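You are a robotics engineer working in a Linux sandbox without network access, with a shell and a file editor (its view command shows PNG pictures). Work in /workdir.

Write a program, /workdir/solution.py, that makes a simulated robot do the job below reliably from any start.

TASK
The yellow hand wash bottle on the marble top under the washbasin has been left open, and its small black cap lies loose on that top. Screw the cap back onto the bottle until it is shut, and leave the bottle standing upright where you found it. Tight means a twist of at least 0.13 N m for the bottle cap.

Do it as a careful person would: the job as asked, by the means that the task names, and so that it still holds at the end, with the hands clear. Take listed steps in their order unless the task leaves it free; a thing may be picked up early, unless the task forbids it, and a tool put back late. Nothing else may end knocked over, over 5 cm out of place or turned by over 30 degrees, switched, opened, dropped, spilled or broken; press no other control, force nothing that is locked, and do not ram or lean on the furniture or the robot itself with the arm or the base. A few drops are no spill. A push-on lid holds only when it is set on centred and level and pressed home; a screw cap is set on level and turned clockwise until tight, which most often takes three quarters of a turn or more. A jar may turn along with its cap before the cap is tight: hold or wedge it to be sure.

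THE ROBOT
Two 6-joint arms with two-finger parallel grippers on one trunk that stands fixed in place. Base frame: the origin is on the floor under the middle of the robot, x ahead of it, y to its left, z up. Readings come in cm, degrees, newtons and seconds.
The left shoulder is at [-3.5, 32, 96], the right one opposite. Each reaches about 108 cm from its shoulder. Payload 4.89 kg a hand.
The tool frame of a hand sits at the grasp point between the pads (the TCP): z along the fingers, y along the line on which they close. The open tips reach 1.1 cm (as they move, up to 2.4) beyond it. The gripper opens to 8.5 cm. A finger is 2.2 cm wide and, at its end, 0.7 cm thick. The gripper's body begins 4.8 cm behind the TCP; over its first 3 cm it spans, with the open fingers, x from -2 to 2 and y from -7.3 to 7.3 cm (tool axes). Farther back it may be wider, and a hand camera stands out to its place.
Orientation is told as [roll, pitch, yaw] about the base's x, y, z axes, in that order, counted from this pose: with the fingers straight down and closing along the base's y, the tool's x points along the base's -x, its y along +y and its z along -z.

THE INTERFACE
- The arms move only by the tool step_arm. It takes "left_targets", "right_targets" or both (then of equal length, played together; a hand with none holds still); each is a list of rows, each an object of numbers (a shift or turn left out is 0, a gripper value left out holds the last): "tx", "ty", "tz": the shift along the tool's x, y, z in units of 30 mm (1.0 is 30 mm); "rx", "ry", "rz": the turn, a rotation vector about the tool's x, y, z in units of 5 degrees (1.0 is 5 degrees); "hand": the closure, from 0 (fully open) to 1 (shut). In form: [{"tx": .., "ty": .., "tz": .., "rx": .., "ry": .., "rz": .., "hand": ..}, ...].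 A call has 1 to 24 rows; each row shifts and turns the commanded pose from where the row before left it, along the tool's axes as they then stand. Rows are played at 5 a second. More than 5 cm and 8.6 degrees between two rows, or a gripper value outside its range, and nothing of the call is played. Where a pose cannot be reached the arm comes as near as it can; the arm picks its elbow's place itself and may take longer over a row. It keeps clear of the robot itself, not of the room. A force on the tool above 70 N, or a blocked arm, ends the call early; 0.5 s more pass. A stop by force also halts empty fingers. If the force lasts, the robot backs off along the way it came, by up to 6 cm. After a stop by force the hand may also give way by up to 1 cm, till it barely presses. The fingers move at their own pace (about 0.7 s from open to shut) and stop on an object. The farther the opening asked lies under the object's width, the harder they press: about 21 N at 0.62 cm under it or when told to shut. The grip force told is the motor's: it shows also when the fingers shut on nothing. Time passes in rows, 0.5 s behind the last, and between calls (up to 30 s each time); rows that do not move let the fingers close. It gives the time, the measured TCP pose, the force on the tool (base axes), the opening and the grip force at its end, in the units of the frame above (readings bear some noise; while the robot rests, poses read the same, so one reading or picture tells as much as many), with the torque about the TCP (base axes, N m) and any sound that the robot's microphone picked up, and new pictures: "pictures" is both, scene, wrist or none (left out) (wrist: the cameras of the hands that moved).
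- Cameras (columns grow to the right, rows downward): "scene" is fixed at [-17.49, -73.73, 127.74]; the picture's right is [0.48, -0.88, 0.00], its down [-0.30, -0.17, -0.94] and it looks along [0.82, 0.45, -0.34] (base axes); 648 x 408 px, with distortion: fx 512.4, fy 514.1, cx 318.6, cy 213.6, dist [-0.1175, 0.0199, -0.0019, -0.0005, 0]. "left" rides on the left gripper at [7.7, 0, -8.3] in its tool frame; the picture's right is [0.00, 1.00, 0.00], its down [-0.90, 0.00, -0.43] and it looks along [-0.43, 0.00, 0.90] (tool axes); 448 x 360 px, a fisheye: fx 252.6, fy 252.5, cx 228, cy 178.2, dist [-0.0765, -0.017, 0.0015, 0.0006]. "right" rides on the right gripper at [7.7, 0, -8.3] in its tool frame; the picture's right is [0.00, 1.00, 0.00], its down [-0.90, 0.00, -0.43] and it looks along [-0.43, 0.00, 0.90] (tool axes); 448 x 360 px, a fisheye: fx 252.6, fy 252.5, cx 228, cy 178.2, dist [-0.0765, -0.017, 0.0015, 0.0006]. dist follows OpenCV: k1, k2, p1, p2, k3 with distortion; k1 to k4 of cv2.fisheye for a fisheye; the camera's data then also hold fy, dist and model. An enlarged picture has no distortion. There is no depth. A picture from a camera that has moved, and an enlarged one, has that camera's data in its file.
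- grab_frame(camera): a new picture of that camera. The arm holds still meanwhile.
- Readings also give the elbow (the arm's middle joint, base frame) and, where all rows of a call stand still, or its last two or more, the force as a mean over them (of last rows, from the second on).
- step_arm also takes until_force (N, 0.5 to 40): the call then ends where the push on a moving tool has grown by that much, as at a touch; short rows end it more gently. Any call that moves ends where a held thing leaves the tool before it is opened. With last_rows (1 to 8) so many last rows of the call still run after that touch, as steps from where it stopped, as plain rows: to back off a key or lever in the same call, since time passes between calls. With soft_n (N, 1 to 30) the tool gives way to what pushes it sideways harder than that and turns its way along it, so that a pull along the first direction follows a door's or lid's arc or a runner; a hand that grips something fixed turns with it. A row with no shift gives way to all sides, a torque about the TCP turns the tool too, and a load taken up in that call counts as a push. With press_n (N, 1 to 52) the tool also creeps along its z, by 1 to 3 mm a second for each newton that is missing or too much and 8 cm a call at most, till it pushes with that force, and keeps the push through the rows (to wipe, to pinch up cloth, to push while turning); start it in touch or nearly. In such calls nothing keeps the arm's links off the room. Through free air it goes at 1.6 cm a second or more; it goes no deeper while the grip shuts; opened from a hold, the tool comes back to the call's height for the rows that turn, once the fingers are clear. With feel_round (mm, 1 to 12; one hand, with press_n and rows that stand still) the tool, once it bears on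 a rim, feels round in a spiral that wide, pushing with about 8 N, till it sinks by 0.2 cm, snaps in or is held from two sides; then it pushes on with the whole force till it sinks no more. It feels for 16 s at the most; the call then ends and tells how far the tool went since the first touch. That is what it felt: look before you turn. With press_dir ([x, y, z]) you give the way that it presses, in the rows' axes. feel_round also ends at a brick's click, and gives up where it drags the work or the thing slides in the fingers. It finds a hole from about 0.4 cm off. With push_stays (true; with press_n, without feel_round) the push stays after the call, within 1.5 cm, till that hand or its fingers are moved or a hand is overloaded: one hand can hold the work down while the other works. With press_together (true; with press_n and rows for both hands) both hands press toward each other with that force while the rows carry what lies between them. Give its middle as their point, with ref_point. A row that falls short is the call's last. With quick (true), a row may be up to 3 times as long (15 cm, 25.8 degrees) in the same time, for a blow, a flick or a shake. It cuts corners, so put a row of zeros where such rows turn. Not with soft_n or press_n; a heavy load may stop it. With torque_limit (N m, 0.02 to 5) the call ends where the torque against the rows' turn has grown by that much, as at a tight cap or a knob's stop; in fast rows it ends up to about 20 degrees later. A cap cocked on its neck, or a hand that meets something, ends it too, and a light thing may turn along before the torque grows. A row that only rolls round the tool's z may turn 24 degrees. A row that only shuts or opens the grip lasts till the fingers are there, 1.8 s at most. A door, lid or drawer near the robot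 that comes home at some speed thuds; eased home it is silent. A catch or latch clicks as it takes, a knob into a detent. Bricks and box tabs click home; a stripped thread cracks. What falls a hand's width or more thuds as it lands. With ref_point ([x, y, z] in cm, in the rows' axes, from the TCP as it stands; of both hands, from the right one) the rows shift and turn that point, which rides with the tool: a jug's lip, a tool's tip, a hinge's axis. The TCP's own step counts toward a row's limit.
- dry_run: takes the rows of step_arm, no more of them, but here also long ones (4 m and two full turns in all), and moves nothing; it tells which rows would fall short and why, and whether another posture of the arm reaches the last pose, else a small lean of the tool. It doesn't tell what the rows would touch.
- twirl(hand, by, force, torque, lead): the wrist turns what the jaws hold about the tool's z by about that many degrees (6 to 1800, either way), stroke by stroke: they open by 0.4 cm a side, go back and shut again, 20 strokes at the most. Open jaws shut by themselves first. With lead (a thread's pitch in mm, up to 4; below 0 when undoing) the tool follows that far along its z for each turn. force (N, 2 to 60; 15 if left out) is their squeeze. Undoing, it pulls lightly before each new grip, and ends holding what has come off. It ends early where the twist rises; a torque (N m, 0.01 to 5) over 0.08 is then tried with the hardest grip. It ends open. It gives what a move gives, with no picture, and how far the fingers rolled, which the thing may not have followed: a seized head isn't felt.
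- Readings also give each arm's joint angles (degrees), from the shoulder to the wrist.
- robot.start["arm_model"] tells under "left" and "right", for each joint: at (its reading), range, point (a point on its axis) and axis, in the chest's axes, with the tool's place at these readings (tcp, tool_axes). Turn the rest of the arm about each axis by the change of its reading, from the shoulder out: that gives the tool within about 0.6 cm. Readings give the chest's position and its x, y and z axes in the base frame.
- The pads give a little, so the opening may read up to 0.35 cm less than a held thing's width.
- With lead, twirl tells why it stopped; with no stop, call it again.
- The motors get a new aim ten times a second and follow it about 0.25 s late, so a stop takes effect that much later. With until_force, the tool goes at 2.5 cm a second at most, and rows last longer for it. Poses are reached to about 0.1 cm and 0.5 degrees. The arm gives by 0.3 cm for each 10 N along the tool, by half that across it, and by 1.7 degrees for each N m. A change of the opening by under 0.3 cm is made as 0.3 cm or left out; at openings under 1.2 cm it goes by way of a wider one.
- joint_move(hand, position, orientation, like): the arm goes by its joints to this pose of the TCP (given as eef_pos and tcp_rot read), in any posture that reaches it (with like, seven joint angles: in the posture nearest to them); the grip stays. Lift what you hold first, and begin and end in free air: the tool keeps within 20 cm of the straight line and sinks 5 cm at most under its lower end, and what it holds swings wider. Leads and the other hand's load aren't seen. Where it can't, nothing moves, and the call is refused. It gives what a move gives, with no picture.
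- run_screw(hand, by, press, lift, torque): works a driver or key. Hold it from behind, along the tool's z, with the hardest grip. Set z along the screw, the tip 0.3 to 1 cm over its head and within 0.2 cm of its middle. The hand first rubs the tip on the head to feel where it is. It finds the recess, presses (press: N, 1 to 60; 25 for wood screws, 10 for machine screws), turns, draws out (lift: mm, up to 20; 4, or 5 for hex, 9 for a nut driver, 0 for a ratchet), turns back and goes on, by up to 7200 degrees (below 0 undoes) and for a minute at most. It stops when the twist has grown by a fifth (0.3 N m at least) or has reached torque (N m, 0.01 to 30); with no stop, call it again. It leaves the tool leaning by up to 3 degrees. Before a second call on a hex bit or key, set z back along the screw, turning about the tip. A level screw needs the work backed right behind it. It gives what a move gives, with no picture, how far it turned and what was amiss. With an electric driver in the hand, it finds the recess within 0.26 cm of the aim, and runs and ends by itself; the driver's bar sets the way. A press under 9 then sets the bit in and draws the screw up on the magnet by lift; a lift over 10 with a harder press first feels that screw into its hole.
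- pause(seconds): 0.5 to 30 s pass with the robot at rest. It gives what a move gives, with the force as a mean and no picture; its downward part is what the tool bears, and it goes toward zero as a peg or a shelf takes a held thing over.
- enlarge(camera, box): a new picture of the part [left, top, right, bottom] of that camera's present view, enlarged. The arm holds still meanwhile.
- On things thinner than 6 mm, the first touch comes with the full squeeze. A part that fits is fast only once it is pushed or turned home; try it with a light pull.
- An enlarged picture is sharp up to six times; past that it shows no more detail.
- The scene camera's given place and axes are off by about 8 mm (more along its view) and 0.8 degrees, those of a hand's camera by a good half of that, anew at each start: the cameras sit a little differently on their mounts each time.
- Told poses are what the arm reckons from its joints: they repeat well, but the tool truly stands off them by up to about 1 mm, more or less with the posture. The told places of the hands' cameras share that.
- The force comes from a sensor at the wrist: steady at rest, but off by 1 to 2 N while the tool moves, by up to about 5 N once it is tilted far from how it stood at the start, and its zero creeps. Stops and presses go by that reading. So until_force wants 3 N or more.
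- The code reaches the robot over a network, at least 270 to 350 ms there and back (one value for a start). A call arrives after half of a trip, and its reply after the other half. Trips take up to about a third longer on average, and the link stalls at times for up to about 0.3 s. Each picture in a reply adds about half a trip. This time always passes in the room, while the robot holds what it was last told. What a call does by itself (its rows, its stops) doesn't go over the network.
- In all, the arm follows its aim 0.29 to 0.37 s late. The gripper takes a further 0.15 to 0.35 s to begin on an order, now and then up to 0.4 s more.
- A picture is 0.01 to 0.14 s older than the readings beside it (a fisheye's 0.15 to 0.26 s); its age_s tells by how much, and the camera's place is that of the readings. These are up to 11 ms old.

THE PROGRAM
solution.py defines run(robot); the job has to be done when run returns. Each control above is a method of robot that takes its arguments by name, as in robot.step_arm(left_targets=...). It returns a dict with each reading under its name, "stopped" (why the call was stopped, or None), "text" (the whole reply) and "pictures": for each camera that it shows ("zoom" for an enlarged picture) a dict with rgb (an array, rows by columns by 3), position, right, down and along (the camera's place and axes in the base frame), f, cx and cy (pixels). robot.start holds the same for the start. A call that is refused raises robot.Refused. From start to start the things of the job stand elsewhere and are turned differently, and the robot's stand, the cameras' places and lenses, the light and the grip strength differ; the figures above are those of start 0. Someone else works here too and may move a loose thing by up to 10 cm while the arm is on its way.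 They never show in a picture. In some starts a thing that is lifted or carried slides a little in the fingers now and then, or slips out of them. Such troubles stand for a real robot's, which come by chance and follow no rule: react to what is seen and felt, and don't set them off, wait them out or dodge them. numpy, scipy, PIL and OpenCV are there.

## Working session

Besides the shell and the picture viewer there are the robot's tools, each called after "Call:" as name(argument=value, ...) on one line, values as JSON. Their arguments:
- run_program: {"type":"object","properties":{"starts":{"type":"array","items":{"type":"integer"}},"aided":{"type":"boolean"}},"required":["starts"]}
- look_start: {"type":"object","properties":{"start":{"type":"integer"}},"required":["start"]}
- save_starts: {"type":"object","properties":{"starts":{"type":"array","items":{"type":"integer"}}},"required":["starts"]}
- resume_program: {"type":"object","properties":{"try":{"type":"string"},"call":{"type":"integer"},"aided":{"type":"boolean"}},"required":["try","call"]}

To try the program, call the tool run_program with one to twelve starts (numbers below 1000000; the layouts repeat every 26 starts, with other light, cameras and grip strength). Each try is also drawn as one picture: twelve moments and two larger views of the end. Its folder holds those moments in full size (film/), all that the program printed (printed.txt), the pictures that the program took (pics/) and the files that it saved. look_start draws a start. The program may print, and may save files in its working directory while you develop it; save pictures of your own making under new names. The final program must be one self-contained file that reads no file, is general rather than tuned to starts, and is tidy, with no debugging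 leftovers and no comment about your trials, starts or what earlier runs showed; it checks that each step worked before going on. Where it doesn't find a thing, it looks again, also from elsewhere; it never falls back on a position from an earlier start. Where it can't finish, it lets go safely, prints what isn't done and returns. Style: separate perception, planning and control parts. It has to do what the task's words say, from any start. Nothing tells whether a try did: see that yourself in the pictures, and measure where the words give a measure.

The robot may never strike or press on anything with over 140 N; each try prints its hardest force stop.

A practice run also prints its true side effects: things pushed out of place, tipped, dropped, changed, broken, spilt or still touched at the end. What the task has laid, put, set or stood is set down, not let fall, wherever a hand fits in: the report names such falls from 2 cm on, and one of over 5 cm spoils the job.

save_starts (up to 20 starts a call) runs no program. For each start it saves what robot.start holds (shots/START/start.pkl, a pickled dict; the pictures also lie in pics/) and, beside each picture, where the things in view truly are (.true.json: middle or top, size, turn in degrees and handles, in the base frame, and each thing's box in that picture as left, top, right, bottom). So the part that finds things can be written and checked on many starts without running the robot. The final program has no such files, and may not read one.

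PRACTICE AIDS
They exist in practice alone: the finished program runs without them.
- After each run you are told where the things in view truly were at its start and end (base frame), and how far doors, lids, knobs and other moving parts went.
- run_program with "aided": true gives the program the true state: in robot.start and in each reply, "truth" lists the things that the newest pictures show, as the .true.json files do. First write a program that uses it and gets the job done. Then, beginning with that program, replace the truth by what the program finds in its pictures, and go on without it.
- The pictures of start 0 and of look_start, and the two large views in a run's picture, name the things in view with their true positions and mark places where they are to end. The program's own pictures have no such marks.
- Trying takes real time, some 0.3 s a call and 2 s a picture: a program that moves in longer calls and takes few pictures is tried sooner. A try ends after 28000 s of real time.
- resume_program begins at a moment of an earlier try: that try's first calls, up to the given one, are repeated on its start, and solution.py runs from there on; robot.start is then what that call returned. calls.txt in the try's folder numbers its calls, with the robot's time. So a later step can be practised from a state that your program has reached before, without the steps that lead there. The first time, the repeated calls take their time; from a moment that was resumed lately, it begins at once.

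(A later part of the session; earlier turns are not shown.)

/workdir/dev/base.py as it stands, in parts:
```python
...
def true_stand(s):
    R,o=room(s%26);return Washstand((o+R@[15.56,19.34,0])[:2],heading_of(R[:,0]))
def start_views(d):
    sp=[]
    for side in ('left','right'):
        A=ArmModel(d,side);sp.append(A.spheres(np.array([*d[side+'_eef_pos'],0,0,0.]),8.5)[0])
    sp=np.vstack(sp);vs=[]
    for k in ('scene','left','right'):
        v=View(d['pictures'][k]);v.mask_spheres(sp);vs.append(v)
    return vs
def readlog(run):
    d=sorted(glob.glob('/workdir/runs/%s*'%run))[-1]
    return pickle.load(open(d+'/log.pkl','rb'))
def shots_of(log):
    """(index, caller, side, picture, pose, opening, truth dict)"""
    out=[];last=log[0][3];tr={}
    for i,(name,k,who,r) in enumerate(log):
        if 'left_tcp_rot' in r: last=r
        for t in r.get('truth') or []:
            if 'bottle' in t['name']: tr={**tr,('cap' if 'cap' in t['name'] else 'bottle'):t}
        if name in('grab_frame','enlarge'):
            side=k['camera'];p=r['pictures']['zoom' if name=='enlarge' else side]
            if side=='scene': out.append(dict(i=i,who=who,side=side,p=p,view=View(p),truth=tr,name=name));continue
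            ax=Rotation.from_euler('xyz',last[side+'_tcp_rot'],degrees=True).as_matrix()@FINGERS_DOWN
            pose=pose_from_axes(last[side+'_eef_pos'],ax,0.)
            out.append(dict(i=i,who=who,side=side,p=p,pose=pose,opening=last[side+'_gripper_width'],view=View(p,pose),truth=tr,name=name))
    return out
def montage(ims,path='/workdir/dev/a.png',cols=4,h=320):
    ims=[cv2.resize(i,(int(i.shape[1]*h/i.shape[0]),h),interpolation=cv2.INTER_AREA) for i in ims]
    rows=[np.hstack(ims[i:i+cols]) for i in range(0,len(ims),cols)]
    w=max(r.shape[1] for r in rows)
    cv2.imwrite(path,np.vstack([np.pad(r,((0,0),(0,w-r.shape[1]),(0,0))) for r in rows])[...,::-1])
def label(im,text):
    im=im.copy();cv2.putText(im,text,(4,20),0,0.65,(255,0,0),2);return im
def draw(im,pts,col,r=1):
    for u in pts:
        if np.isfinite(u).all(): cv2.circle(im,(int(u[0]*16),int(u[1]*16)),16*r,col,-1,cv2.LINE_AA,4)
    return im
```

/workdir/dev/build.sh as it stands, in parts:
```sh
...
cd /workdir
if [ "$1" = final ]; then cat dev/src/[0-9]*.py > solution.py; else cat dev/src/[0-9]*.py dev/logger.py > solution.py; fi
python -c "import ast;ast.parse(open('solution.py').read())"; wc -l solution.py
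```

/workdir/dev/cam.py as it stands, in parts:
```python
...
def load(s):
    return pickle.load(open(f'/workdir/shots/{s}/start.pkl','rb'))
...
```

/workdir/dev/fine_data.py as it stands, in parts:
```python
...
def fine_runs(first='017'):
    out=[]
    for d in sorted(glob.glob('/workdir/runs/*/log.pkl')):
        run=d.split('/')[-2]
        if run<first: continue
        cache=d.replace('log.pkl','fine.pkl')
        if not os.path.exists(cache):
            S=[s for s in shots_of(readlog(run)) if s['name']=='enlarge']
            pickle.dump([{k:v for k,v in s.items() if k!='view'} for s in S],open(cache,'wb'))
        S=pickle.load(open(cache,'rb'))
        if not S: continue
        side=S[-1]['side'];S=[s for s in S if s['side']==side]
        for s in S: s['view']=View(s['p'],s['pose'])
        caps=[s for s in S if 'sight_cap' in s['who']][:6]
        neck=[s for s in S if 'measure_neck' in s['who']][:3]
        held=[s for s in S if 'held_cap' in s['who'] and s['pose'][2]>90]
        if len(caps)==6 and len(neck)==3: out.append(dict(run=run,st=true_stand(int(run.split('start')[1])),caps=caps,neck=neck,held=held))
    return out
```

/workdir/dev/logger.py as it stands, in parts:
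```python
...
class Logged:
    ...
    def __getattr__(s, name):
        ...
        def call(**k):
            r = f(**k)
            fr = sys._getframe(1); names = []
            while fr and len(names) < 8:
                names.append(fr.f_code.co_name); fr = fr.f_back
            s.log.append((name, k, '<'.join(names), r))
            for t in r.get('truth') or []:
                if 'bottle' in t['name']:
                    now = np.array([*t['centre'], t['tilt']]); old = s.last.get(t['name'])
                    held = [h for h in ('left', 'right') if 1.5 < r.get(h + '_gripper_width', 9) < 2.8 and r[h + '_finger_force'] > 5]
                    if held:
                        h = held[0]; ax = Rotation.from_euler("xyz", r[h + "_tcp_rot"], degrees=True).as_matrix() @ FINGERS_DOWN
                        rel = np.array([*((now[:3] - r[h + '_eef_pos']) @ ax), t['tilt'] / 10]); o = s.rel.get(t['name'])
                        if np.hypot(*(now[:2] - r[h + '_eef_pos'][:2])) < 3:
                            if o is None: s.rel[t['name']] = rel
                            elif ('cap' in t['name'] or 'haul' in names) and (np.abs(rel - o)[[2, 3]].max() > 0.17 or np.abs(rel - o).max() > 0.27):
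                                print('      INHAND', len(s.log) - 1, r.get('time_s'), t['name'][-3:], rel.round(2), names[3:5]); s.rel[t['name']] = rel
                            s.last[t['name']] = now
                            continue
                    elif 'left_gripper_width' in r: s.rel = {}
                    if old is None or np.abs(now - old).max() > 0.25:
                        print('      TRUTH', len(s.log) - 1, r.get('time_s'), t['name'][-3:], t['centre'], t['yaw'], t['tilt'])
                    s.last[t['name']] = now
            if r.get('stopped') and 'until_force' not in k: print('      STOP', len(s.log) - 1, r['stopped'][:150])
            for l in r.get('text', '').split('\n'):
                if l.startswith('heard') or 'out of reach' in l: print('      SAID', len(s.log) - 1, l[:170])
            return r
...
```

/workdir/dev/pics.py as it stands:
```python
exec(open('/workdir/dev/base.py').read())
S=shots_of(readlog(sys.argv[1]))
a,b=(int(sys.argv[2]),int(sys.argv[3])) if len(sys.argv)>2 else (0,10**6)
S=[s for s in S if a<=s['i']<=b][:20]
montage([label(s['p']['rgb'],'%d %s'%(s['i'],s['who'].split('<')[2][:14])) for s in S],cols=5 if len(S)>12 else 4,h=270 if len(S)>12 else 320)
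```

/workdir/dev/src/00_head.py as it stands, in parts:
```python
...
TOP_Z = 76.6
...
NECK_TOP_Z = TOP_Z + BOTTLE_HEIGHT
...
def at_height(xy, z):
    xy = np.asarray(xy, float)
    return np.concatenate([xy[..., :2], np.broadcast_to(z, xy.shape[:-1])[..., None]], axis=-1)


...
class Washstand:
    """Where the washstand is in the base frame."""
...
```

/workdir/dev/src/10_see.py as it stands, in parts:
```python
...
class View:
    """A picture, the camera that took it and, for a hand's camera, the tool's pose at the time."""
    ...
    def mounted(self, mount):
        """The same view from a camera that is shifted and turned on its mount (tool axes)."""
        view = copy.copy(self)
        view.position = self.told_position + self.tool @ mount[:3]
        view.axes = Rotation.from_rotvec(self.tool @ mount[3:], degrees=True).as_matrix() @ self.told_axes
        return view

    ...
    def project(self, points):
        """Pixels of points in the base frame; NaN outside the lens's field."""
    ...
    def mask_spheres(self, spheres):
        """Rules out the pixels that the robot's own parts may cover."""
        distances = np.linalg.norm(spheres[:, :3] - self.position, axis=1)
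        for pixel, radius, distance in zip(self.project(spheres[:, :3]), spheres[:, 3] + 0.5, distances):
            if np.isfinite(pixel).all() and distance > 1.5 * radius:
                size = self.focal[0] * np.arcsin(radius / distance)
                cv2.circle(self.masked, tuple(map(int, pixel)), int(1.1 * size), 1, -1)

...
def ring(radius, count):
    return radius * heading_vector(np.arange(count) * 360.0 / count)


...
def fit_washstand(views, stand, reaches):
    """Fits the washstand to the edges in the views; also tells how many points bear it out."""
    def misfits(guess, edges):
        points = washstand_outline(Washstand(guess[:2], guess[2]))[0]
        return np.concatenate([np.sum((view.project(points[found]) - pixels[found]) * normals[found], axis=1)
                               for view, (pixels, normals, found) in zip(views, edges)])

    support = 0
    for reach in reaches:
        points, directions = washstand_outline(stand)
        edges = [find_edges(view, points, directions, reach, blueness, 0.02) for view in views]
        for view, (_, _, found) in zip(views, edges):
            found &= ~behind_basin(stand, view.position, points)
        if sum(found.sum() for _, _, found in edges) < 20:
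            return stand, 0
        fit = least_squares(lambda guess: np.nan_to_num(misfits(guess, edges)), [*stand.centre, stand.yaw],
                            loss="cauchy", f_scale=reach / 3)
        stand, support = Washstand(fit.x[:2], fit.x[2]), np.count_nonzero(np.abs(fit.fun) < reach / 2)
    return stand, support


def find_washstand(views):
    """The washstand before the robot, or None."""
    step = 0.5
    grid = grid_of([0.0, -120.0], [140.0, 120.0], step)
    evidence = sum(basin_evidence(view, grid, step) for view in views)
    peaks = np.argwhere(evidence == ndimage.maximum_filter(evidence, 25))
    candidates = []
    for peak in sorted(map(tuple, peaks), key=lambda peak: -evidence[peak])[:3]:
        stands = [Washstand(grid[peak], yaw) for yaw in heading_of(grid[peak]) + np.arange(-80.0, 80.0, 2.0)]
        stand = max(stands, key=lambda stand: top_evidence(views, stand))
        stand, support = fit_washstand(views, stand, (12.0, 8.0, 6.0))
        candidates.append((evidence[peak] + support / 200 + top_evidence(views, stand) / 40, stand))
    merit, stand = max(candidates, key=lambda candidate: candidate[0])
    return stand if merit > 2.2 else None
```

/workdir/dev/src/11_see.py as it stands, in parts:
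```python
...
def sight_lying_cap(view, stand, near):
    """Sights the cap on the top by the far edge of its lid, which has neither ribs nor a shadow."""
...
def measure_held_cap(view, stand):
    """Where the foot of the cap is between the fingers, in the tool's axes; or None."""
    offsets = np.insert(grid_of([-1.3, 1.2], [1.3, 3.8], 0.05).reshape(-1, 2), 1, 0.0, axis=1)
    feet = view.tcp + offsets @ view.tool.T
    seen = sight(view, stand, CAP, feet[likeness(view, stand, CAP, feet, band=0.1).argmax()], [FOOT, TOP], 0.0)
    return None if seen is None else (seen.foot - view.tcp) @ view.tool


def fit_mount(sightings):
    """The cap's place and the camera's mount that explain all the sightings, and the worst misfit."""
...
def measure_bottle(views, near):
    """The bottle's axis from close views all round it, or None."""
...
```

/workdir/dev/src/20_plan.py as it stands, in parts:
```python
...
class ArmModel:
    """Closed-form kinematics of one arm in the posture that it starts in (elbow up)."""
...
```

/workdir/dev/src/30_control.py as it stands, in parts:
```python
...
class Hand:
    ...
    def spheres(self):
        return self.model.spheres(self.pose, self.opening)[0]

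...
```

View /workdir/dev/a.png

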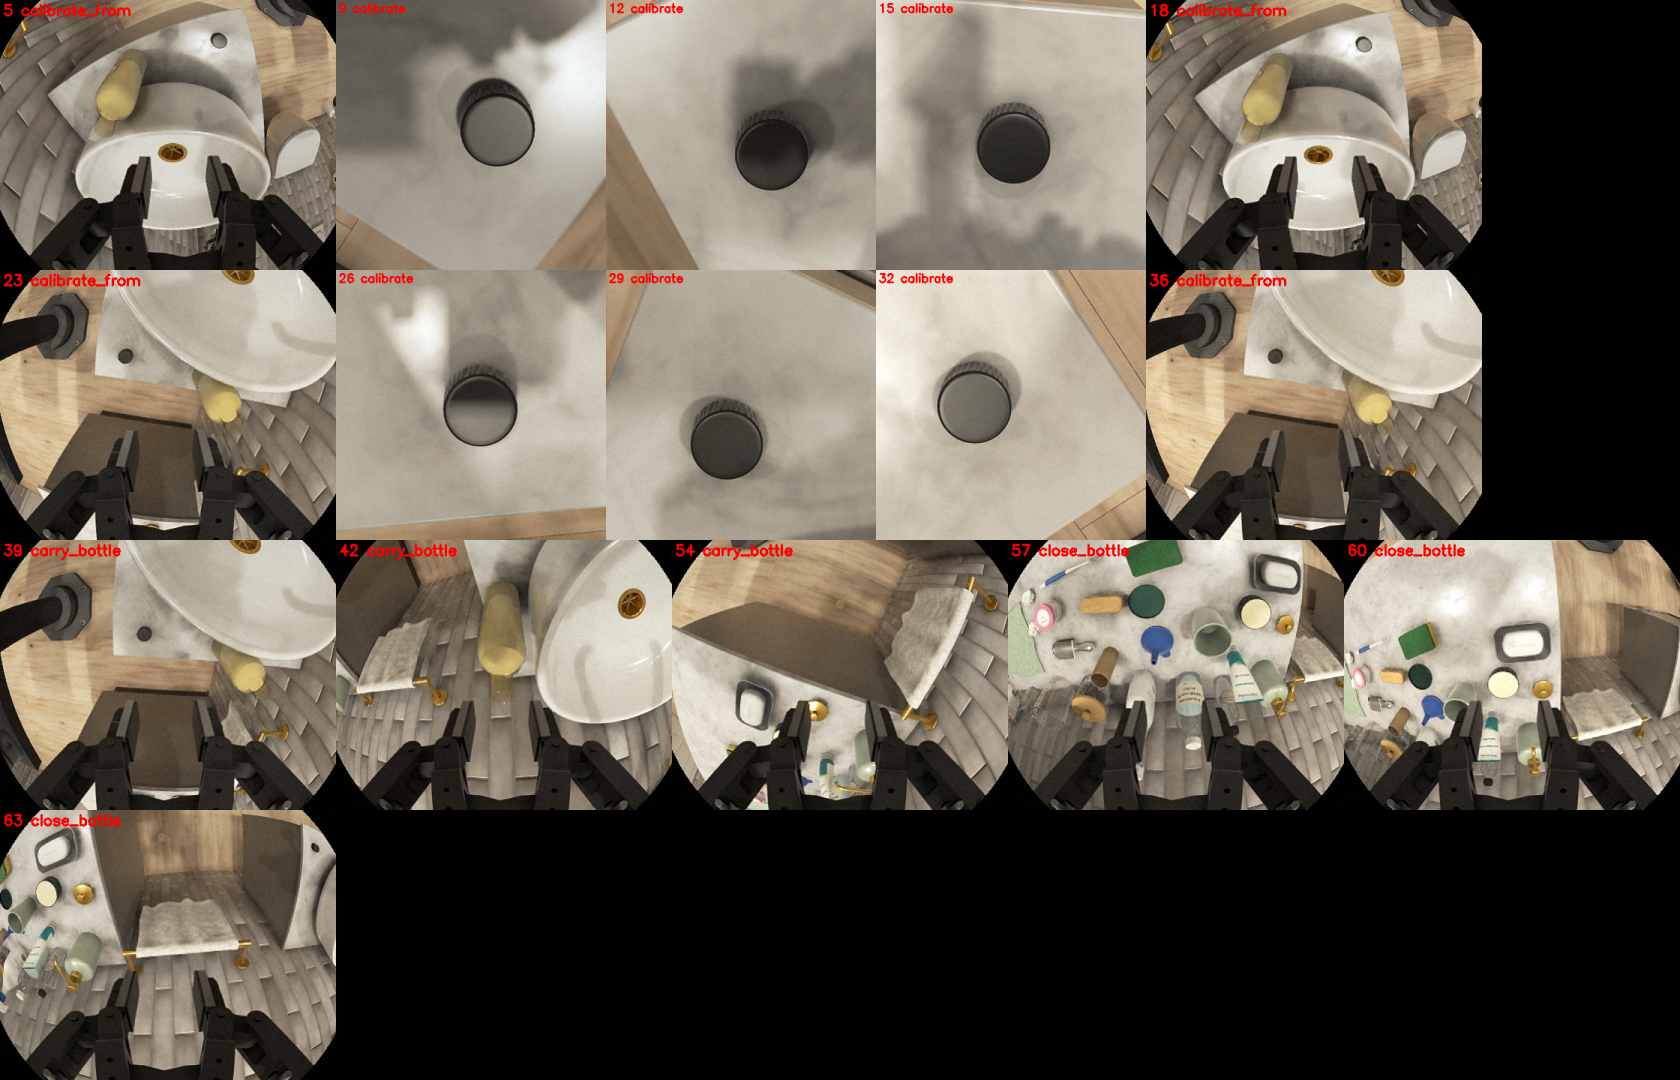

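```bash
cd /workdir; cat > dev/q.py <<'E'
exec(open('/workdir/dev/base.py').read())
log=readlog('021_start8');S=shots_of(log);d=log[0][3]
st=find_washstand(start_views(d));print(st,true_stand(8))
s=[s for s in S if s['i']==18][0]
v=s['view'].mounted(np.array([-0.2,-0.27,0.41,0.7,-0.01,-0.05]))
A=ArmModel(d,'left');v.mask_spheres(A.spheres(s['pose'],3.8)[0])
for r in ((10.,),(10.,6.),(10.,6.,4.)): print(fit_washstand([v],st,r))
E
python dev/q.py; grep -v measure_held runs/021_start4/printed.txt; grep measure_held runs/021_start4/printed.txt | head -40
```

```text
Washstand(centre=array([80.35, 20.11]), yaw=np.float64(0.5161105910957391)) Washstand(centre=array([80.56, 19.34]), yaw=np.float64(0.0))
(Washstand(centre=array([ 83.36, -62.46]), yaw=np.float64(-5.239974513668114)), np.int64(84))
(Washstand(centre=array([ 83.36, -62.46]), yaw=np.float64(-5.239974513668114)), 0)
(Washstand(centre=array([ 83.36, -62.46]), yaw=np.float64(-5.239974513668114)), 0)
  0 plan_work left [  2.4 -20.8] [  0.  -20.9] [  0.  -20.9]
      TRUTH 1 7.1 tle [70.2, -1.4, 85.0] -113.0 0
      TRUTH 1 7.1 cap [55.0, 0.0, 77.3] 0.0 0
  5 glance ['bottle', 'cap'] [70.249 -2.095] [54.771 -0.664]
  15 fit_mount cap [54.98 -0.02] mount [-0.5   0.06  0.44  0.06 -0.35 -0.07] 0.005
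  18 plan_work left [  0.1 -20.7] [  0.1 -20.7] [  0.1 -20.7]
  30 fit_mount cap [54.94 -0.01] mount [-0.71 -0.43  0.43 -0.15  0.06 -3.2 ] 0.015
  44 measure_bottle [70.12  -1.428] [70.2 -1.4]
      TRUTH 57 122.1 cap [59.9, -3.2, 77.3] 117.0 180
      STOP 57 stopped in row 6 (left hand): the held thing left the tool; the commanded pose is now the measured one
Setback: the left hand did not arrive (stopped in row 6 (left hand): the held thing left the tool; the commanded pose is now the measured one).
  76 measure_bottle [70.136 -1.427] [70.2 -1.4]
Setback: the cap did not drop over the neck.
  217 measure_bottle [70.136 -1.419] [70.2 -1.4]
Setback: the cap has slipped in the fingers.
  250 measure_bottle [70.149 -1.43 ] [70.2 -1.4]
  253 glance ['bottle', 'cap'] [70.6   -1.044] [56.172 -1.079]
Setback: the cap did not drop over the neck.
  435 measure_bottle [70.12  -1.444] [70.2 -1.4]
      INHAND 445 788.3 cap [-0.22  0.09  1.85 18.  ] ['pick_cap', 'fetch_and_set_cap']
Setback: the cap did not drop over the neck.
  574 measure_bottle [70.153 -1.436] [70.2 -1.4]
  577 glance ['bottle', 'cap'] [70.603 -1.049] [56.088 -1.443]
Setback: the cap did not drop over the neck.
  713 measure_bottle [70.173 -1.432] [70.2 -1.4]
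  716 glance ['bottle', 'cap'] [70.559 -1.045] [56.109 -1.419]
Setback: the cap did not drop over the neck.
  892 measure_bottle [70.176 -1.451] [70.2 -1.4]
  895 glance ['bottle', 'cap'] [70.664 -1.061] [56.172 -1.388]
      INHAND 1039 1748.2 cap [-0.07  0.03  1.87 18.  ] ['travel', 'lay_cap_down']
Setback: the cap did not drop over the neck.
Not done: the cap is not on the bottle.
calls 1048 time 1770.3
  56 measure_held_cap [0.13 0.   2.68] z -15.26
  88 measure_held_cap [ 0.14 -0.04  3.14] z -15.70
  93 measure_held_cap [ 0.37 -0.    2.68] z 1.12
  98 measure_held_cap [0.35 0.   2.7 ] z 0.02
  105 measure_held_cap [0.33 0.   2.7 ] z 0.01
  113 measure_held_cap [0.35 0.02 2.66] z 0.04
  121 measure_held_cap [0.35 0.01 2.69] z 0.02
  127 measure_held_cap [0.34 0.02 2.72] z 0.00
  132 measure_held_cap [0.37 0.01 2.67] z 0.04
  140 measure_held_cap [0.37 0.02 2.69] z 0.02
  147 measure_held_cap [0.35 0.02 2.68] z 0.01
  153 measure_held_cap [0.37 0.02 2.68] z 0.02
  158 measure_held_cap [0.37 0.05 2.66] z 0.05
  166 measure_held_cap [0.36 0.   2.71] z 0.02
  172 measure_held_cap [ 0.34 -0.01  2.7 ] z 0.02
  182 measure_held_cap [0.37 0.   2.65] z 0.05
  194 measure_held_cap [0.34 0.01 2.7 ] z 0.03
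  229 measure_held_cap [ 0.87 -0.04  3.09] z -15.66
  262 measure_held_cap [-0.18  0.07  2.69] z -15.22
  268 measure_held_cap [-0.17  0.06  2.69] z 1.09
  277 measure_held_cap [-0.16  0.05  2.69] z 0.06
  287 measure_held_cap [-0.17  0.04  2.71] z 0.03
  299 measure_held_cap [-0.17  0.04  2.71] z 0.04
  310 measure_held_cap [-0.17  0.05  2.73] z 0.04
  321 measure_held_cap [-0.17  0.07  2.68] z 0.06
  333 measure_held_cap [-0.17  0.03  2.73] z 0.03
  342 measure_held_cap [-0.14  0.03  2.68] z 0.06
  351 measure_held_cap [-0.16  0.06  2.71] z 0.03
  362 measure_held_cap [-0.15  0.04  2.69] z 0.05
  375 measure_held_cap [-0.17  0.05  2.69] z 0.06
  383 measure_held_cap [-0.17  0.04  2.68] z 0.05
  393 measure_held_cap [-0.15  0.04  2.7 ] z 0.03
  402 measure_held_cap [-0.16  0.05  2.69] z 0.04
  412 measure_held_cap [-0.17  0.01  2.7 ] z 0.04
  447 measure_held_cap [-0.19 -0.    2.54] z -15.21
  453 measure_held_cap [-0.21  0.03  2.57] z 1.13
  457 measure_held_cap [-0.22  0.03  2.54] z 0.05
  462 measure_held_cap [-0.19  0.05  2.58] z 0.03
  468 measure_held_cap [-0.21  0.04  2.51] z 0.07
  473 measure_held_cap [-0.21  0.03  2.59] z 0.03
```

```bash
cd /workdir; python dev/pics.py 021_start4 0 100
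```

```text
(no output)
```

View /workdir/dev/a.png

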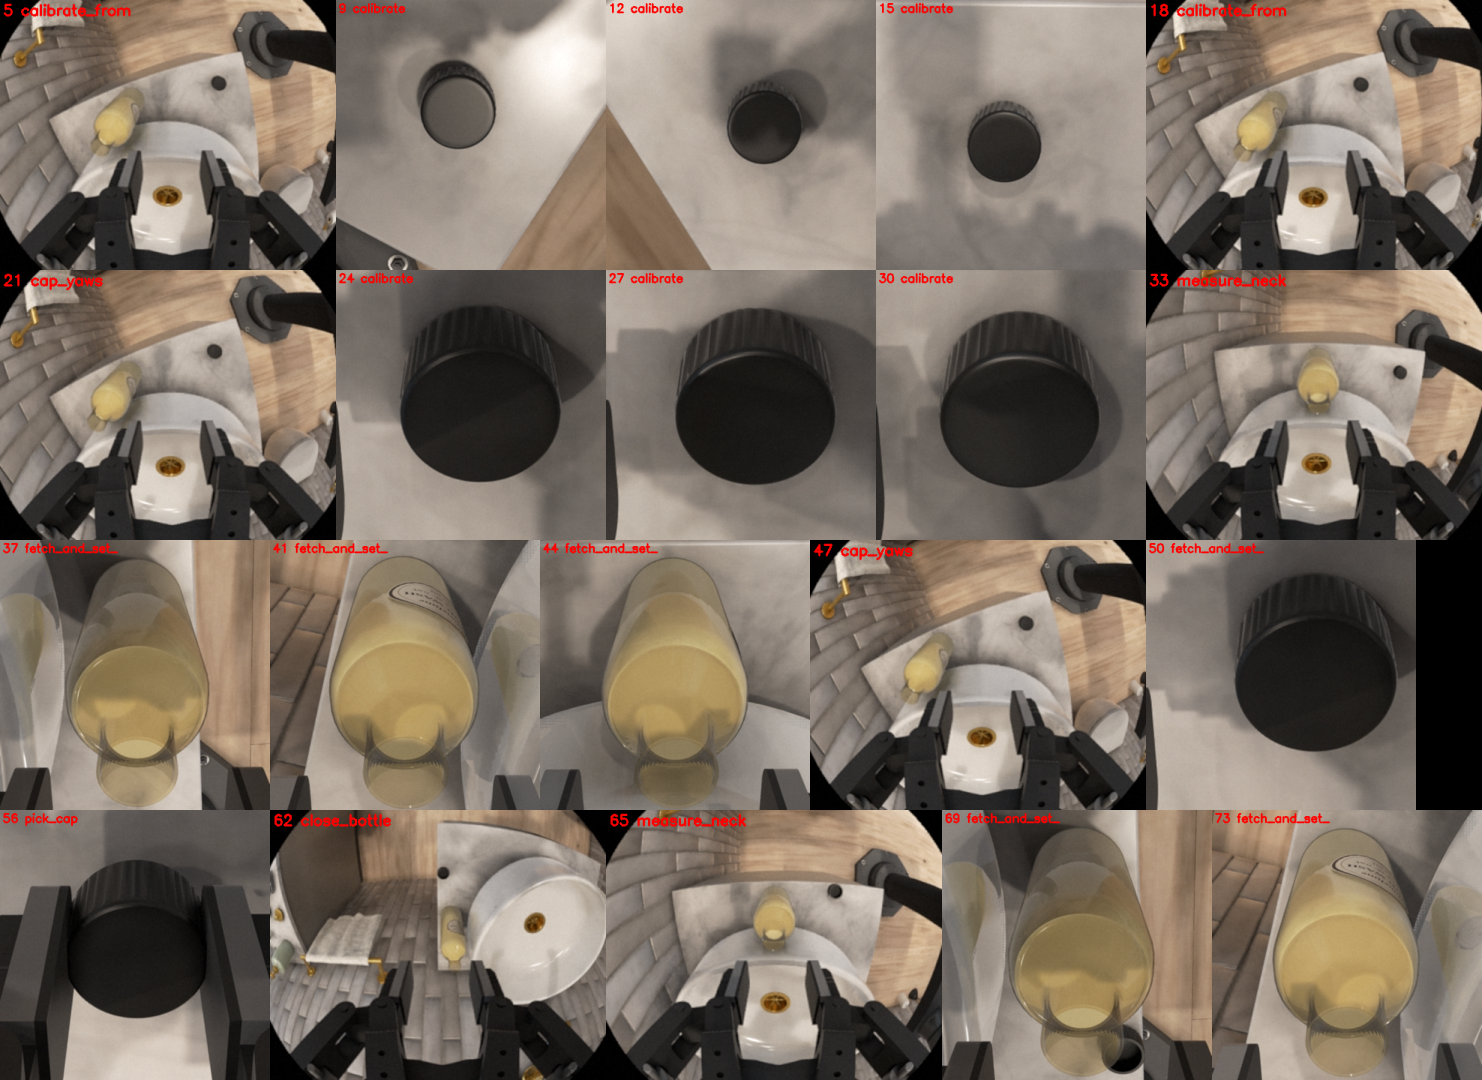

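```bash
cd /workdir; python - <<'E'
import re
p='dev/src/10_see.py';s=open(p).read()
old=s[s.index('        fit = least_squares(lambda guess: np.nan_to_num(misfits(guess, edges))'):s.index('def find_washstand')]
new='''        start, leeway = np.array([*stand.centre, stand.yaw]), np.array([1.5, 1.5, 3.0])
        fit = least_squares(lambda guess: np.nan_to_num(misfits(guess, edges), nan=99.0), start,
                            bounds=(start - leeway, start + leeway), loss="cauchy", f_scale=reach / 3)
        stand, support = Washstand(fit.x[:2], fit.x[2]), np.count_nonzero(np.abs(fit.fun) < reach / 2)
    return stand, support


'''
s=s.replace(old,new);open(p,'w').write(s)
p='dev/logger.py';s=open(p).read()
s=s.replace("if 'bottle' in t['name']:","if t['name'] in ('hand wash bottle', 'bottle cap') and 'tilt' in t:");open(p,'w').write(s)
p='dev/base.py';s=open(p).read()
s=s.replace("if 'bottle' in t['name']: tr","if t['name'] in ('hand wash bottle', 'bottle cap'): tr");open(p,'w').write(s)
E
cat dev/tstand.py; time python dev/tstand.py | tail -8
cat > dev/q.py <<'E'
exec(open('/workdir/dev/base.py').read())
for d in sorted(glob.glob('/workdir/runs/02[01]*/log.pkl')):
    run=d.split('/')[-2];log=readlog(run);S=shots_of(log);d=log[0][3];ts=true_stand(int(run.split('start')[1]))
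    st=find_washstand(start_views(d))
    s=[s for s in S if 'calibrate_from_above' in s['who'] and s['name']=='grab_frame'][1]
    caps=[x for x in S if 'sight_cap' in x['who']][:3];xy=np.array(caps[0]['truth']['cap']['centre'][:2])
    m=fit_mount([sight_lying_cap(x['view'],ts,xy) for x in caps])[1]
    v=s['view'].mounted(m)
    A=ArmModel(d,s['side']);v.mask_spheres(A.spheres(s['pose'],3.8)[0])
    f,sup=fit_washstand([v],st,(10.,6.,4.))
    print(run,st.centre-ts.centre,round(st.yaw-ts.yaw,1),'->',f.centre-ts.centre,round(f.yaw-ts.yaw,1),sup)
E
python dev/q.py
```

```text
exec(open('/workdir/dev/base.py').read())
for s in SHOTS:
    d=load(s);T=true_stand(s);vs=start_views(d)
    t=time.time();st=find_washstand(vs)
    out=[]
    for sh,tp in ((BOTTLE,np.array(truth(s)['hand wash bottle']['centre'][:2])),(CAP,room(s%26)[1][:2])):
        P=find_thing(vs,st,sh)
        out.append(None if P is None else round(float(np.linalg.norm(P-tp)),1))
    print(s,s%26,out,'%.1f'%(time.time()-t),end=' | ')
0 0 [1.4, 1.2] 2.0 | 26 0 [0.5, 0.4] 2.3 | 52 0 [0.5, 0.5] 2.5 | 78 0 [1.1, 0.7] 2.1 | 1 1 [0.9, 0.7] 2.2 | 27 1 [2.0, 1.3] 2.2 | 53 1 [0.1, 0.3] 2.1 | 79 1 [0.2, 0.1] 2.1 | 2 2 [1.7, 0.4] 2.2 | 28 2 [0.9, 0.2] 2.2 | 54 2 [1.6, 0.5] 2.2 | 80 2 [0.8, 0.5] 2.2 | 3 3 [1.0, 1.0] 2.2 | 29 3 [1.0, 0.2] 2.1 | 55 3 [0.8, 0.5] 2.2 | 81 3 [1.6, 1.0] 2.2 | 4 4 [1.7, 0.3] 2.2 | 30 4 [1.0, 1.0] 2.6 | 56 4 [1.6, 0.7] 2.9 | 82 4 [0.2, 0.4] 2.6 | 5 5 [1.2, 0.9] 2.8 | 31 5 [0.5, 1.4] 2.4 | 57 5 [1.2, 0.5] 2.5 | 83 5 [0.8, 1.1] 2.9 | 6 6 [0.4, 0.7] 2.9 | 32 6 [0.8, 1.2] 2.9 | 58 6 [3.2, 1.3] 3.1 | 84 6 [0.4, 0.5] 2.8 | 7 7 [2.8, 0.1] 2.6 | 33 7 [0.7, 0.7] 2.6 | 59 7 [2.5, 0.9] 2.6 | 85 7 [0.7, 0.8] 2.6 | 8 8 [0.9, 0.4] 2.5 | 34 8 [2.7, 0.8] 2.6 | 60 8 [0.5, 0.8] 2.5 | 86 8 [1.3, 0.3] 2.2 | 9 9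 [0.6, 0.6] 2.1 | 35 9 [1.2, 1.2] 2.3 | 61 9 [1.1, 0.6] 2.8 | 87 9 [1.3, 1.4] 2.4 | 10 10 [0.8, 0.2] 2.9 | 36 10 [1.6, 0.5] 2.9 | 62 10 [0.6, 0.4] 3.0 | 88 10 [4.2, 0.9] 3.1 | 11 11 [0.4, 0.6] 2.9 | 37 11 [0.1, 0.4] 3.2 | 63 11 [0.7, 0.8] 3.1 | 89 11 [0.4, 0.6] 3.2 | 12 12 [0.8, 0.3] 2.9 | 38 12 [0.4, 0.7] 2.8 | 64 12 [1.1, 0.3] 2.9 | 13 13 [1.2, 1.8] 3.0 | 39 13 [2.3, 1.1] 2.7 | 65 13 [0.5, 0.6] 2.8 | 020_start2 [-0.78 -0.09] -0.0 -> [-0.14 -0.07] -0.2 56
020_start3 [-0.4  -0.38] 0.3 -> [-0.3  -0.04] -0.4 59
020_start5 [-1.24 -0.04] 0.5 -> [-0.05  0.11] -0.5 88
020_start6 [-0.17 -0.2 ] 0.3 -> [-0.08  0.11] -0.3 73
021_start0 [-0.19 -0.44] -0.3 -> [-0.    0.05] -0.1 65
021_start1 [-24.89  -9.4 ] 0.5 -> [-25.13  -9.99] -0.2 46
021_start10 [-0.33 -0.47] -0.4 -> [-0.32 -0.07] 0.4 93
021_start11 [-0.71 -0.73] -0.3 -> [-0.25  0.05] -0.1 72
021_start12 [-0.49 -0.09] -0.3 -> [-0.14  0.22] 0.0 76
021_start13 [0.11 0.6 ] 0.5 -> [-0.13  0.01] -0.2 46
021_start4 [-1.05 -0.29] -0.0 -> [-0.3 -0.1] -0.0 50
021_start7 [-0.14 -0.19] -0.7 -> [-0.09  0.08] -0.4 57
021_start8 [-0.21  0.77] 0.5 -> [-0.24 -0.06] 0.4 88
021_start9 [-0.2  -0.64] -0.2 -> [-0.29 -0.04] -0.1 53
real	2m20.253s
user	2m16.051s
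sys	0m3.742s
```

```bash
cd /workdir; python - <<'E'
p='dev/base.py';s=open(p).read()
s=s.replace("d=sorted(glob.glob('/workdir/runs/%s*'%run))[-1]","d='/workdir/runs/'+run if os.path.isdir('/workdir/runs/'+run) else sorted(glob.glob('/workdir/runs/%s*'%run))[-1]");open(p,'w').write(s)
E
cat > dev/seat_data.py <<'E'
exec(open('/workdir/dev/base.py').read())
np.set_printoptions(precision=3)
def seat_runs(first='020'):
    out=[]
    for d in sorted(glob.glob('/workdir/runs/*/log.pkl')):
        run=d.split('/')[-2]
        if run<first: continue
        cache=d.replace('log.pkl','seat.pkl')
        if not os.path.exists(cache):
            log=readlog(run);S=[s for s in shots_of(log) if s['name']=='enlarge']
            grips=[(i,r) for i,(n,k,who,r) in enumerate(log) if 'grip<pick_cap' in who]
            pickle.dump(([{k:v for k,v in s.items() if k!='view'} for s in S],[(i,{k:v for k,v in r.items() if k!='pictures'}) for i,r in grips]),open(cache,'wb'))
        S,grips=pickle.load(open(cache,'rb'))
        if not S or not grips: continue
        side=S[-1]['side'];S=[s for s in S if s['side']==side]
        for s in S: s['view']=View(s['p'],s['pose'])
        caps=[s for s in S if 'sight_cap<' in s['who'] and 'calibrate' in s['who']][:6]
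        tries=[]
        for n,(i,r) in enumerate(grips):
            end=grips[n+1][0] if n+1<len(grips) else 10**9
            neck=[s for s in S if 'measure_neck' in s['who'] and s['i']<i][-3:]
            last=[s for s in S if 'sight_cap' in s['who'] and s['i']<i][-1]
            held=[s for s in S if 'held_cap' in s['who'] and i<s['i']<end]
            if held and held[0]['truth']['cap']['tilt']<90: tries.append(dict(neck=neck,last=last,held=held,grip=np.array(r[side+'_eef_pos'])))
        if len(caps)==6 and tries: out.append(dict(run=run,st=true_stand(int(run.split('start')[1])),caps=caps,tries=tries))
    return out
E
cat > dev/q.py <<'E'
exec(open('/workdir/dev/seat_data.py').read())
for R in seat_runs():
    st=R['st'];xy=np.array(R['caps'][0]['truth']['cap']['centre'][:2])
    sg=[sight_lying_cap(s['view'],st,xy) for s in R['caps']]
    c,m,e=fit_mount(sg)
    for T in R['tries']:
        tb=np.array(T['neck'][0]['truth']['bottle']['centre'][:2])
        ax=measure_bottle([s['view'].mounted(m) for s in T['neck']],tb)
        cap=sight_lying_cap(T['last']['view'].mounted(m),st,np.array(T['last']['truth']['cap']['centre'][:2])).foot
        v=T['held'][0]['view'].mounted(m);o=measure_held_cap(v,st)
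        exp=(np.array([*cap[:2],TOP_Z])-T['grip'])@v.tool
        bias=(v.told_position-v.tcp)@v.tool-[7.7,0,-8.3]
        pecks=[]
        for s in T['held'][2:]:
            v=s['view'].mounted(m);oo=measure_held_cap(v,st);f=v.tcp+v.tool@oo
            pecks.append([*((f-[*ax,0])@v.tool)[:2],f[2]-NECK_TOP_Z])
        print(R['run'],'m',m.round(2),'held-exp',(o-exp).round(2),'y-bias %.2f'%(o[1]-bias[1]),'capz %.2f'%(cap[2]-TOP_Z),'n',len(pecks),'last',np.round(pecks[-1:],2), 'missz',np.round([p[2] for p in pecks if p[2]>-.4][:3],2))
E
python dev/q.py
```

```text
020_start2 m [ 0.04  0.25 -0.31 -0.16 -0.22 -1.22] held-exp [-0.   -0.08  0.  ] y-bias 0.03 capz -0.01 n 1 last [[ 0.    0.16 -0.87]] missz []
020_start3 m [-0.18 -0.05  0.75 -0.1   0.12 -0.09] held-exp [ 0.01  0.04 -0.05] y-bias 0.05 capz 0.00 n 1 last [[ 0.01 -0.13 -0.81]] missz []
020_start5 m [-0.    0.1   0.47 -0.2   0.57 -0.95] held-exp [ 0.05 -0.06 -0.04] y-bias 0.02 capz 0.03 n 1 last [[-0.12  0.02 -0.77]] missz []
020_start6 m [ 0.23 -0.   -0.19  0.04  0.47 -1.75] held-exp [-0.02  0.02  0.08] y-bias -0.01 capz -0.09 n 14 last [[-0.23  0.33 -0.09]] missz [-0.12 -0.1  -0.09]
020_start6 m [ 0.23 -0.   -0.19  0.04  0.47 -1.75] held-exp [-0.02 -0.03  0.08] y-bias 0.00 capz -0.08 n 3 last [[-0.44  0.19 -0.92]] missz [-0.1  -0.09]
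021_start0 m [-0.13  0.2   0.23 -0.19  0.44 -0.6 ] held-exp [-0.04 -0.12  0.  ] y-bias -0.01 capz -0.01 n 1 last [[ 0.27 -0.04 -0.84]] missz []
021_start1 m [-0.13 -0.29  0.45  0.51 -0.47 -0.89] held-exp [ 0.03 -0.01  0.03] y-bias 0.03 capz -0.00 n 1 last [[ 0.68  0.33 -0.87]] missz []
021_start10 m [0.29 0.13 0.13 0.08 0.5  0.16] held-exp [ 0.01 -0.13 -0.02] y-bias -0.02 capz -0.00 n 1 last [[ 0.17 -0.07 -0.82]] missz []
021_start11 m [-0.05  0.01  0.14  0.55  0.01  0.04] held-exp [-0.    0.06 -0.04] y-bias 0.03 capz -0.00 n 5 last [[-0.44 -0.35 -0.86]] missz [-0.02 -0.04 -0.03]
021_start12 m [ 0.08 -0.03 -0.2   0.41 -0.13  0.16] held-exp [-0.02 -0.11  0.01] y-bias -0.03 capz -0.00 n 1 last [[ 0.52 -0.02 -0.88]] missz []
021_start13 m [ 0.44 -0.08 -0.32 -0.15 -0.34  0.21] held-exp [0.02 0.04 0.01] y-bias 0.02 capz -0.00 n 1 last [[-0.16  0.03 -0.85]] missz []
021_start4 m [-0.71 -0.42  0.43 -0.15  0.06 -3.16] held-exp [-0.01  0.09 -0.04] y-bias 0.01 capz 0.00 n 0 last [] missz []
021_start7 m [ 0.11 -0.05 -0.14  0.2   0.08  0.05] held-exp [-0.   -0.01  0.02] y-bias -0.01 capz -0.00 n 1 last [[ 0.01 -0.51 -0.87]] missz []
021_start9 m [ 0.07  0.2  -0.49 -0.18 -0.01 -1.08] held-exp [ 0.05  0.05 -0.02] y-bias 0.00 capz 0.00 n 2 last [[ 0.34  0.01 -0.82]] missz [0.04]
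```

```bash
cd /workdir; sed -i 's/((f-\[\*ax,0\])@v.tool)/((f-[*ax,f[2]])@v.tool)/' dev/q.py; sed -i "s/'last',np.round(pecks\[-1:\],2)/'last',np.round(pecks[-1:],2),np.round(pecks[:-1],2)[:,:2].tolist() if len(pecks)>1 else ''/" dev/q.py; python dev/q.py | sed 's/held-exp.*capz/capz/'
```

```text
020_start2 m [ 0.04  0.25 -0.31 -0.16 -0.22 -1.22] capz -0.01 n 1 last [[ 0.   -0.   -0.87]]  missz []
020_start3 m [-0.18 -0.05  0.75 -0.1   0.12 -0.09] capz 0.00 n 1 last [[ 0.01  0.03 -0.81]]  missz []
020_start5 m [-0.    0.1   0.47 -0.2   0.57 -0.95] capz 0.03 n 1 last [[ 0.04  0.02 -0.77]]  missz []
020_start6 m [ 0.23 -0.   -0.19  0.04  0.47 -1.75] capz -0.09 n 14 last [[ 0.1   0.16 -0.09]] [[0.02, 0.0], [-0.08, -0.03], [-0.04, 0.03], [0.02, -0.05], [0.11, 0.06], [0.0, 0.11], [-0.01, -0.14], [0.11, -0.05], [-0.08, 0.03], [-0.12, 0.19], [-0.13, -0.1], [-0.15, 0.08], [0.06, -0.14]] missz [-0.12 -0.1  -0.09]
020_start6 m [ 0.23 -0.   -0.19  0.04  0.47 -1.75] capz -0.08 n 3 last [[-0.12  0.03 -0.92]] [[0.02, 0.04], [-0.0, -0.04]] missz [-0.1  -0.09]
021_start0 m [-0.13  0.2   0.23 -0.19  0.44 -0.6 ] capz -0.01 n 1 last [[-0.05 -0.04 -0.84]]  missz []
021_start1 m [-0.13 -0.29  0.45  0.51 -0.47 -0.89] capz -0.00 n 1 last [[ 0.03  0.01 -0.87]]  missz []
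021_start10 m [0.29 0.13 0.13 0.08 0.5  0.16] capz -0.00 n 1 last [[ 0.01 -0.07 -0.82]]  missz []
021_start11 m [-0.05  0.01  0.14  0.55  0.01  0.04] capz -0.00 n 5 last [[-0.12 -0.03 -0.86]] [[-0.01, 0.01], [-0.01, -0.06], [0.1, -0.04], [0.08, 0.08]] missz [-0.02 -0.04 -0.03]
021_start12 m [ 0.08 -0.03 -0.2   0.41 -0.13  0.16] capz -0.00 n 1 last [[ 0.04 -0.02 -0.88]]  missz []
021_start13 m [ 0.44 -0.08 -0.32 -0.15 -0.34  0.21] capz -0.00 n 1 last [[-0.    0.03 -0.85]]  missz []
021_start4 m [-0.71 -0.42  0.43 -0.15  0.06 -3.16] capz 0.00 n 0 last []  missz []
021_start7 m [ 0.11 -0.05 -0.14  0.2   0.08  0.05] capz -0.00 n 1 last [[ 0.01 -0.02 -0.87]]  missz []
021_start9 m [ 0.07  0.2  -0.49 -0.18 -0.01 -1.08] capz 0.00 n 2 last [[ 0.02  0.01 -0.82]] [[-0.04, -0.02]] missz [0.04]
```

```bash
cd /workdir; cat > dev/q.py <<'E'
exec(open('/workdir/dev/seat_data.py').read())
ims=[]
for R in seat_runs():
    if R['run'] not in sys.argv[1:]: continue
    st=R['st'];xy=np.array(R['caps'][0]['truth']['cap']['centre'][:2])
    sg=[sight_lying_cap(s['view'],st,xy) for s in R['caps']]
    c,m,e=fit_mount(sg)
    T=R['tries'][-1]
    tb=np.array(T['neck'][0]['truth']['bottle']['centre'][:2])
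    V=[s['view'].mounted(m) for s in T['neck']]
    ax=measure_bottle(V,tb)
    for s,v in zip(T['neck'],V):
        im=s['p']['rgb'].copy();print(im.shape)
        im=cv2.resize(im,None,fx=1,fy=1)
        draw(im,v.project(at_height(ax+ring(1.0,24),NECK_TOP_Z)),(255,0,0))
        draw(im,v.project(at_height(ax+ring(2.39,36),TOP_Z+10)),(0,0,255))
        ims.append(im)
montage(ims,cols=3,h=600)
E
python dev/q.py 021_start11 020_start6
```

```text
(448, 448, 3)
(448, 448, 3)
(448, 448, 3)
(448, 448, 3)
(448, 448, 3)
(448, 448, 3)
```

View /workdir/dev/a.png

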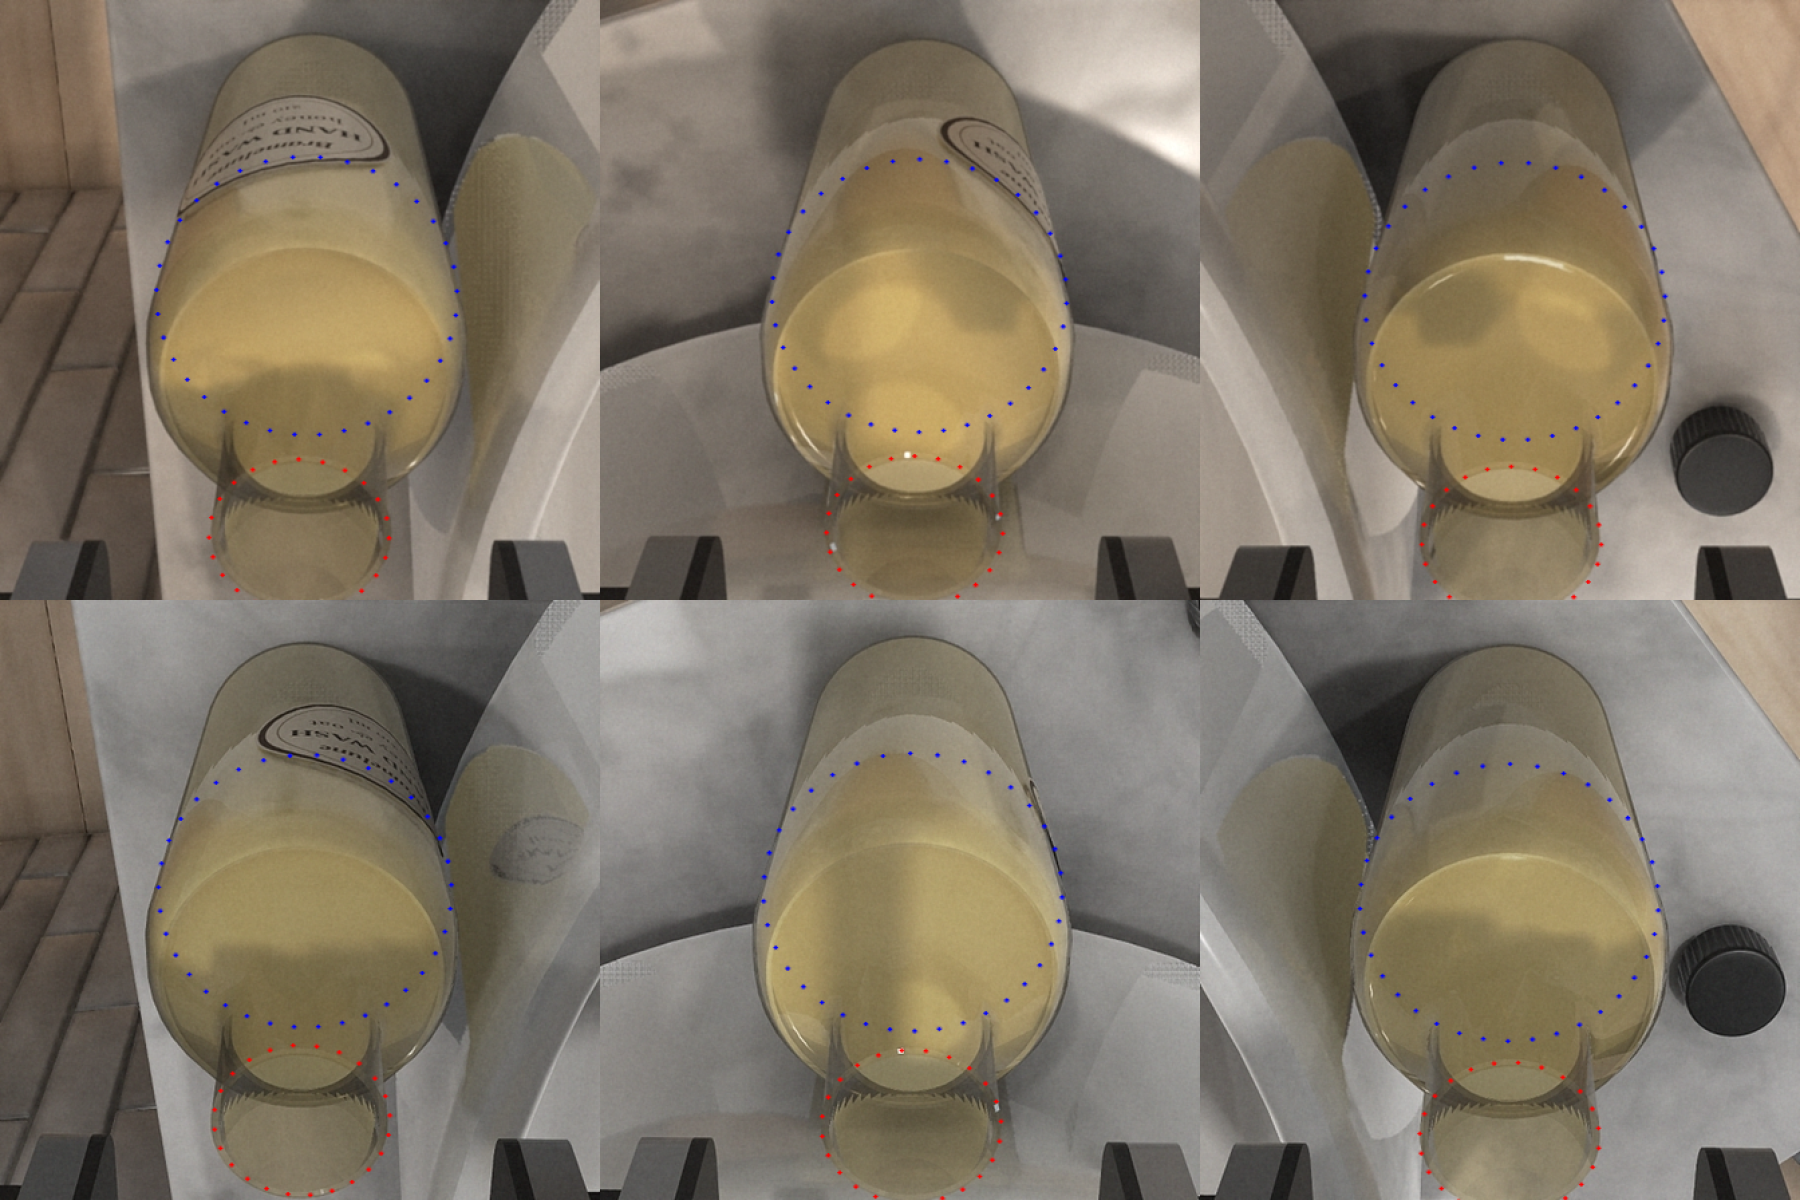

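```bash
cd /workdir; cat > dev/q.py <<'E'
exec(open('/workdir/dev/base.py').read())
S=[s for s in shots_of(readlog('021_start4')) if s['name']=='enlarge' and ('sight_cap' in s['who'] or 'pick_cap' in s['who']) and s['i']>40][:8]
montage([label(np.clip(255*(s['p']['rgb']/160.)**0.6,0,255).astype(np.uint8),str(s['i'])) for s in S],cols=4,h=448)
for s in S: print(s['i'],s['truth']['cap'])
E
python dev/q.py
```

```text
50 {'name': 'bottle cap', 'centre': [55.0, 0.0, 77.3], 'size': [2.5, 2.4, 1.4], 'yaw': 0.0, 'tilt': 0, 'foot_top_z': [76.6, 78.0]}
56 {'name': 'bottle cap', 'centre': [55.0, 0.0, 78.9], 'size': [2.5, 2.4, 1.4], 'yaw': 0.0, 'tilt': 0, 'foot_top_z': [78.1, 79.6]}
82 {'name': 'bottle cap', 'centre': [59.9, -3.2, 77.3], 'size': [2.5, 2.4, 1.4], 'yaw': 117.0, 'tilt': 180, 'foot_top_z': [76.6, 78.0]}
88 {'name': 'bottle cap', 'centre': [59.9, -3.2, 78.9], 'size': [2.5, 2.4, 1.4], 'yaw': 117.0, 'tilt': 180, 'foot_top_z': [78.1, 79.6]}
223 {'name': 'bottle cap', 'centre': [60.6, -2.0, 77.3], 'size': [2.5, 2.4, 1.4], 'yaw': -100.0, 'tilt': 180, 'foot_top_z': [76.6, 78.0]}
229 {'name': 'bottle cap', 'centre': [60.6, -1.9, 78.9], 'size': [2.5, 2.4, 1.4], 'yaw': -101.0, 'tilt': 180, 'foot_top_z': [78.2, 79.6]}
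256 {'name': 'bottle cap', 'centre': [55.8, -0.5, 77.3], 'size': [2.5, 2.4, 1.4], 'yaw': -108.0, 'tilt': 180, 'foot_top_z': [76.6, 78.0]}
262 {'name': 'bottle cap', 'centre': [55.8, -0.7, 78.9], 'size': [2.5, 2.4, 1.4], 'yaw': -109.0, 'tilt': 179, 'foot_top_z': [78.1, 79.6]}
```

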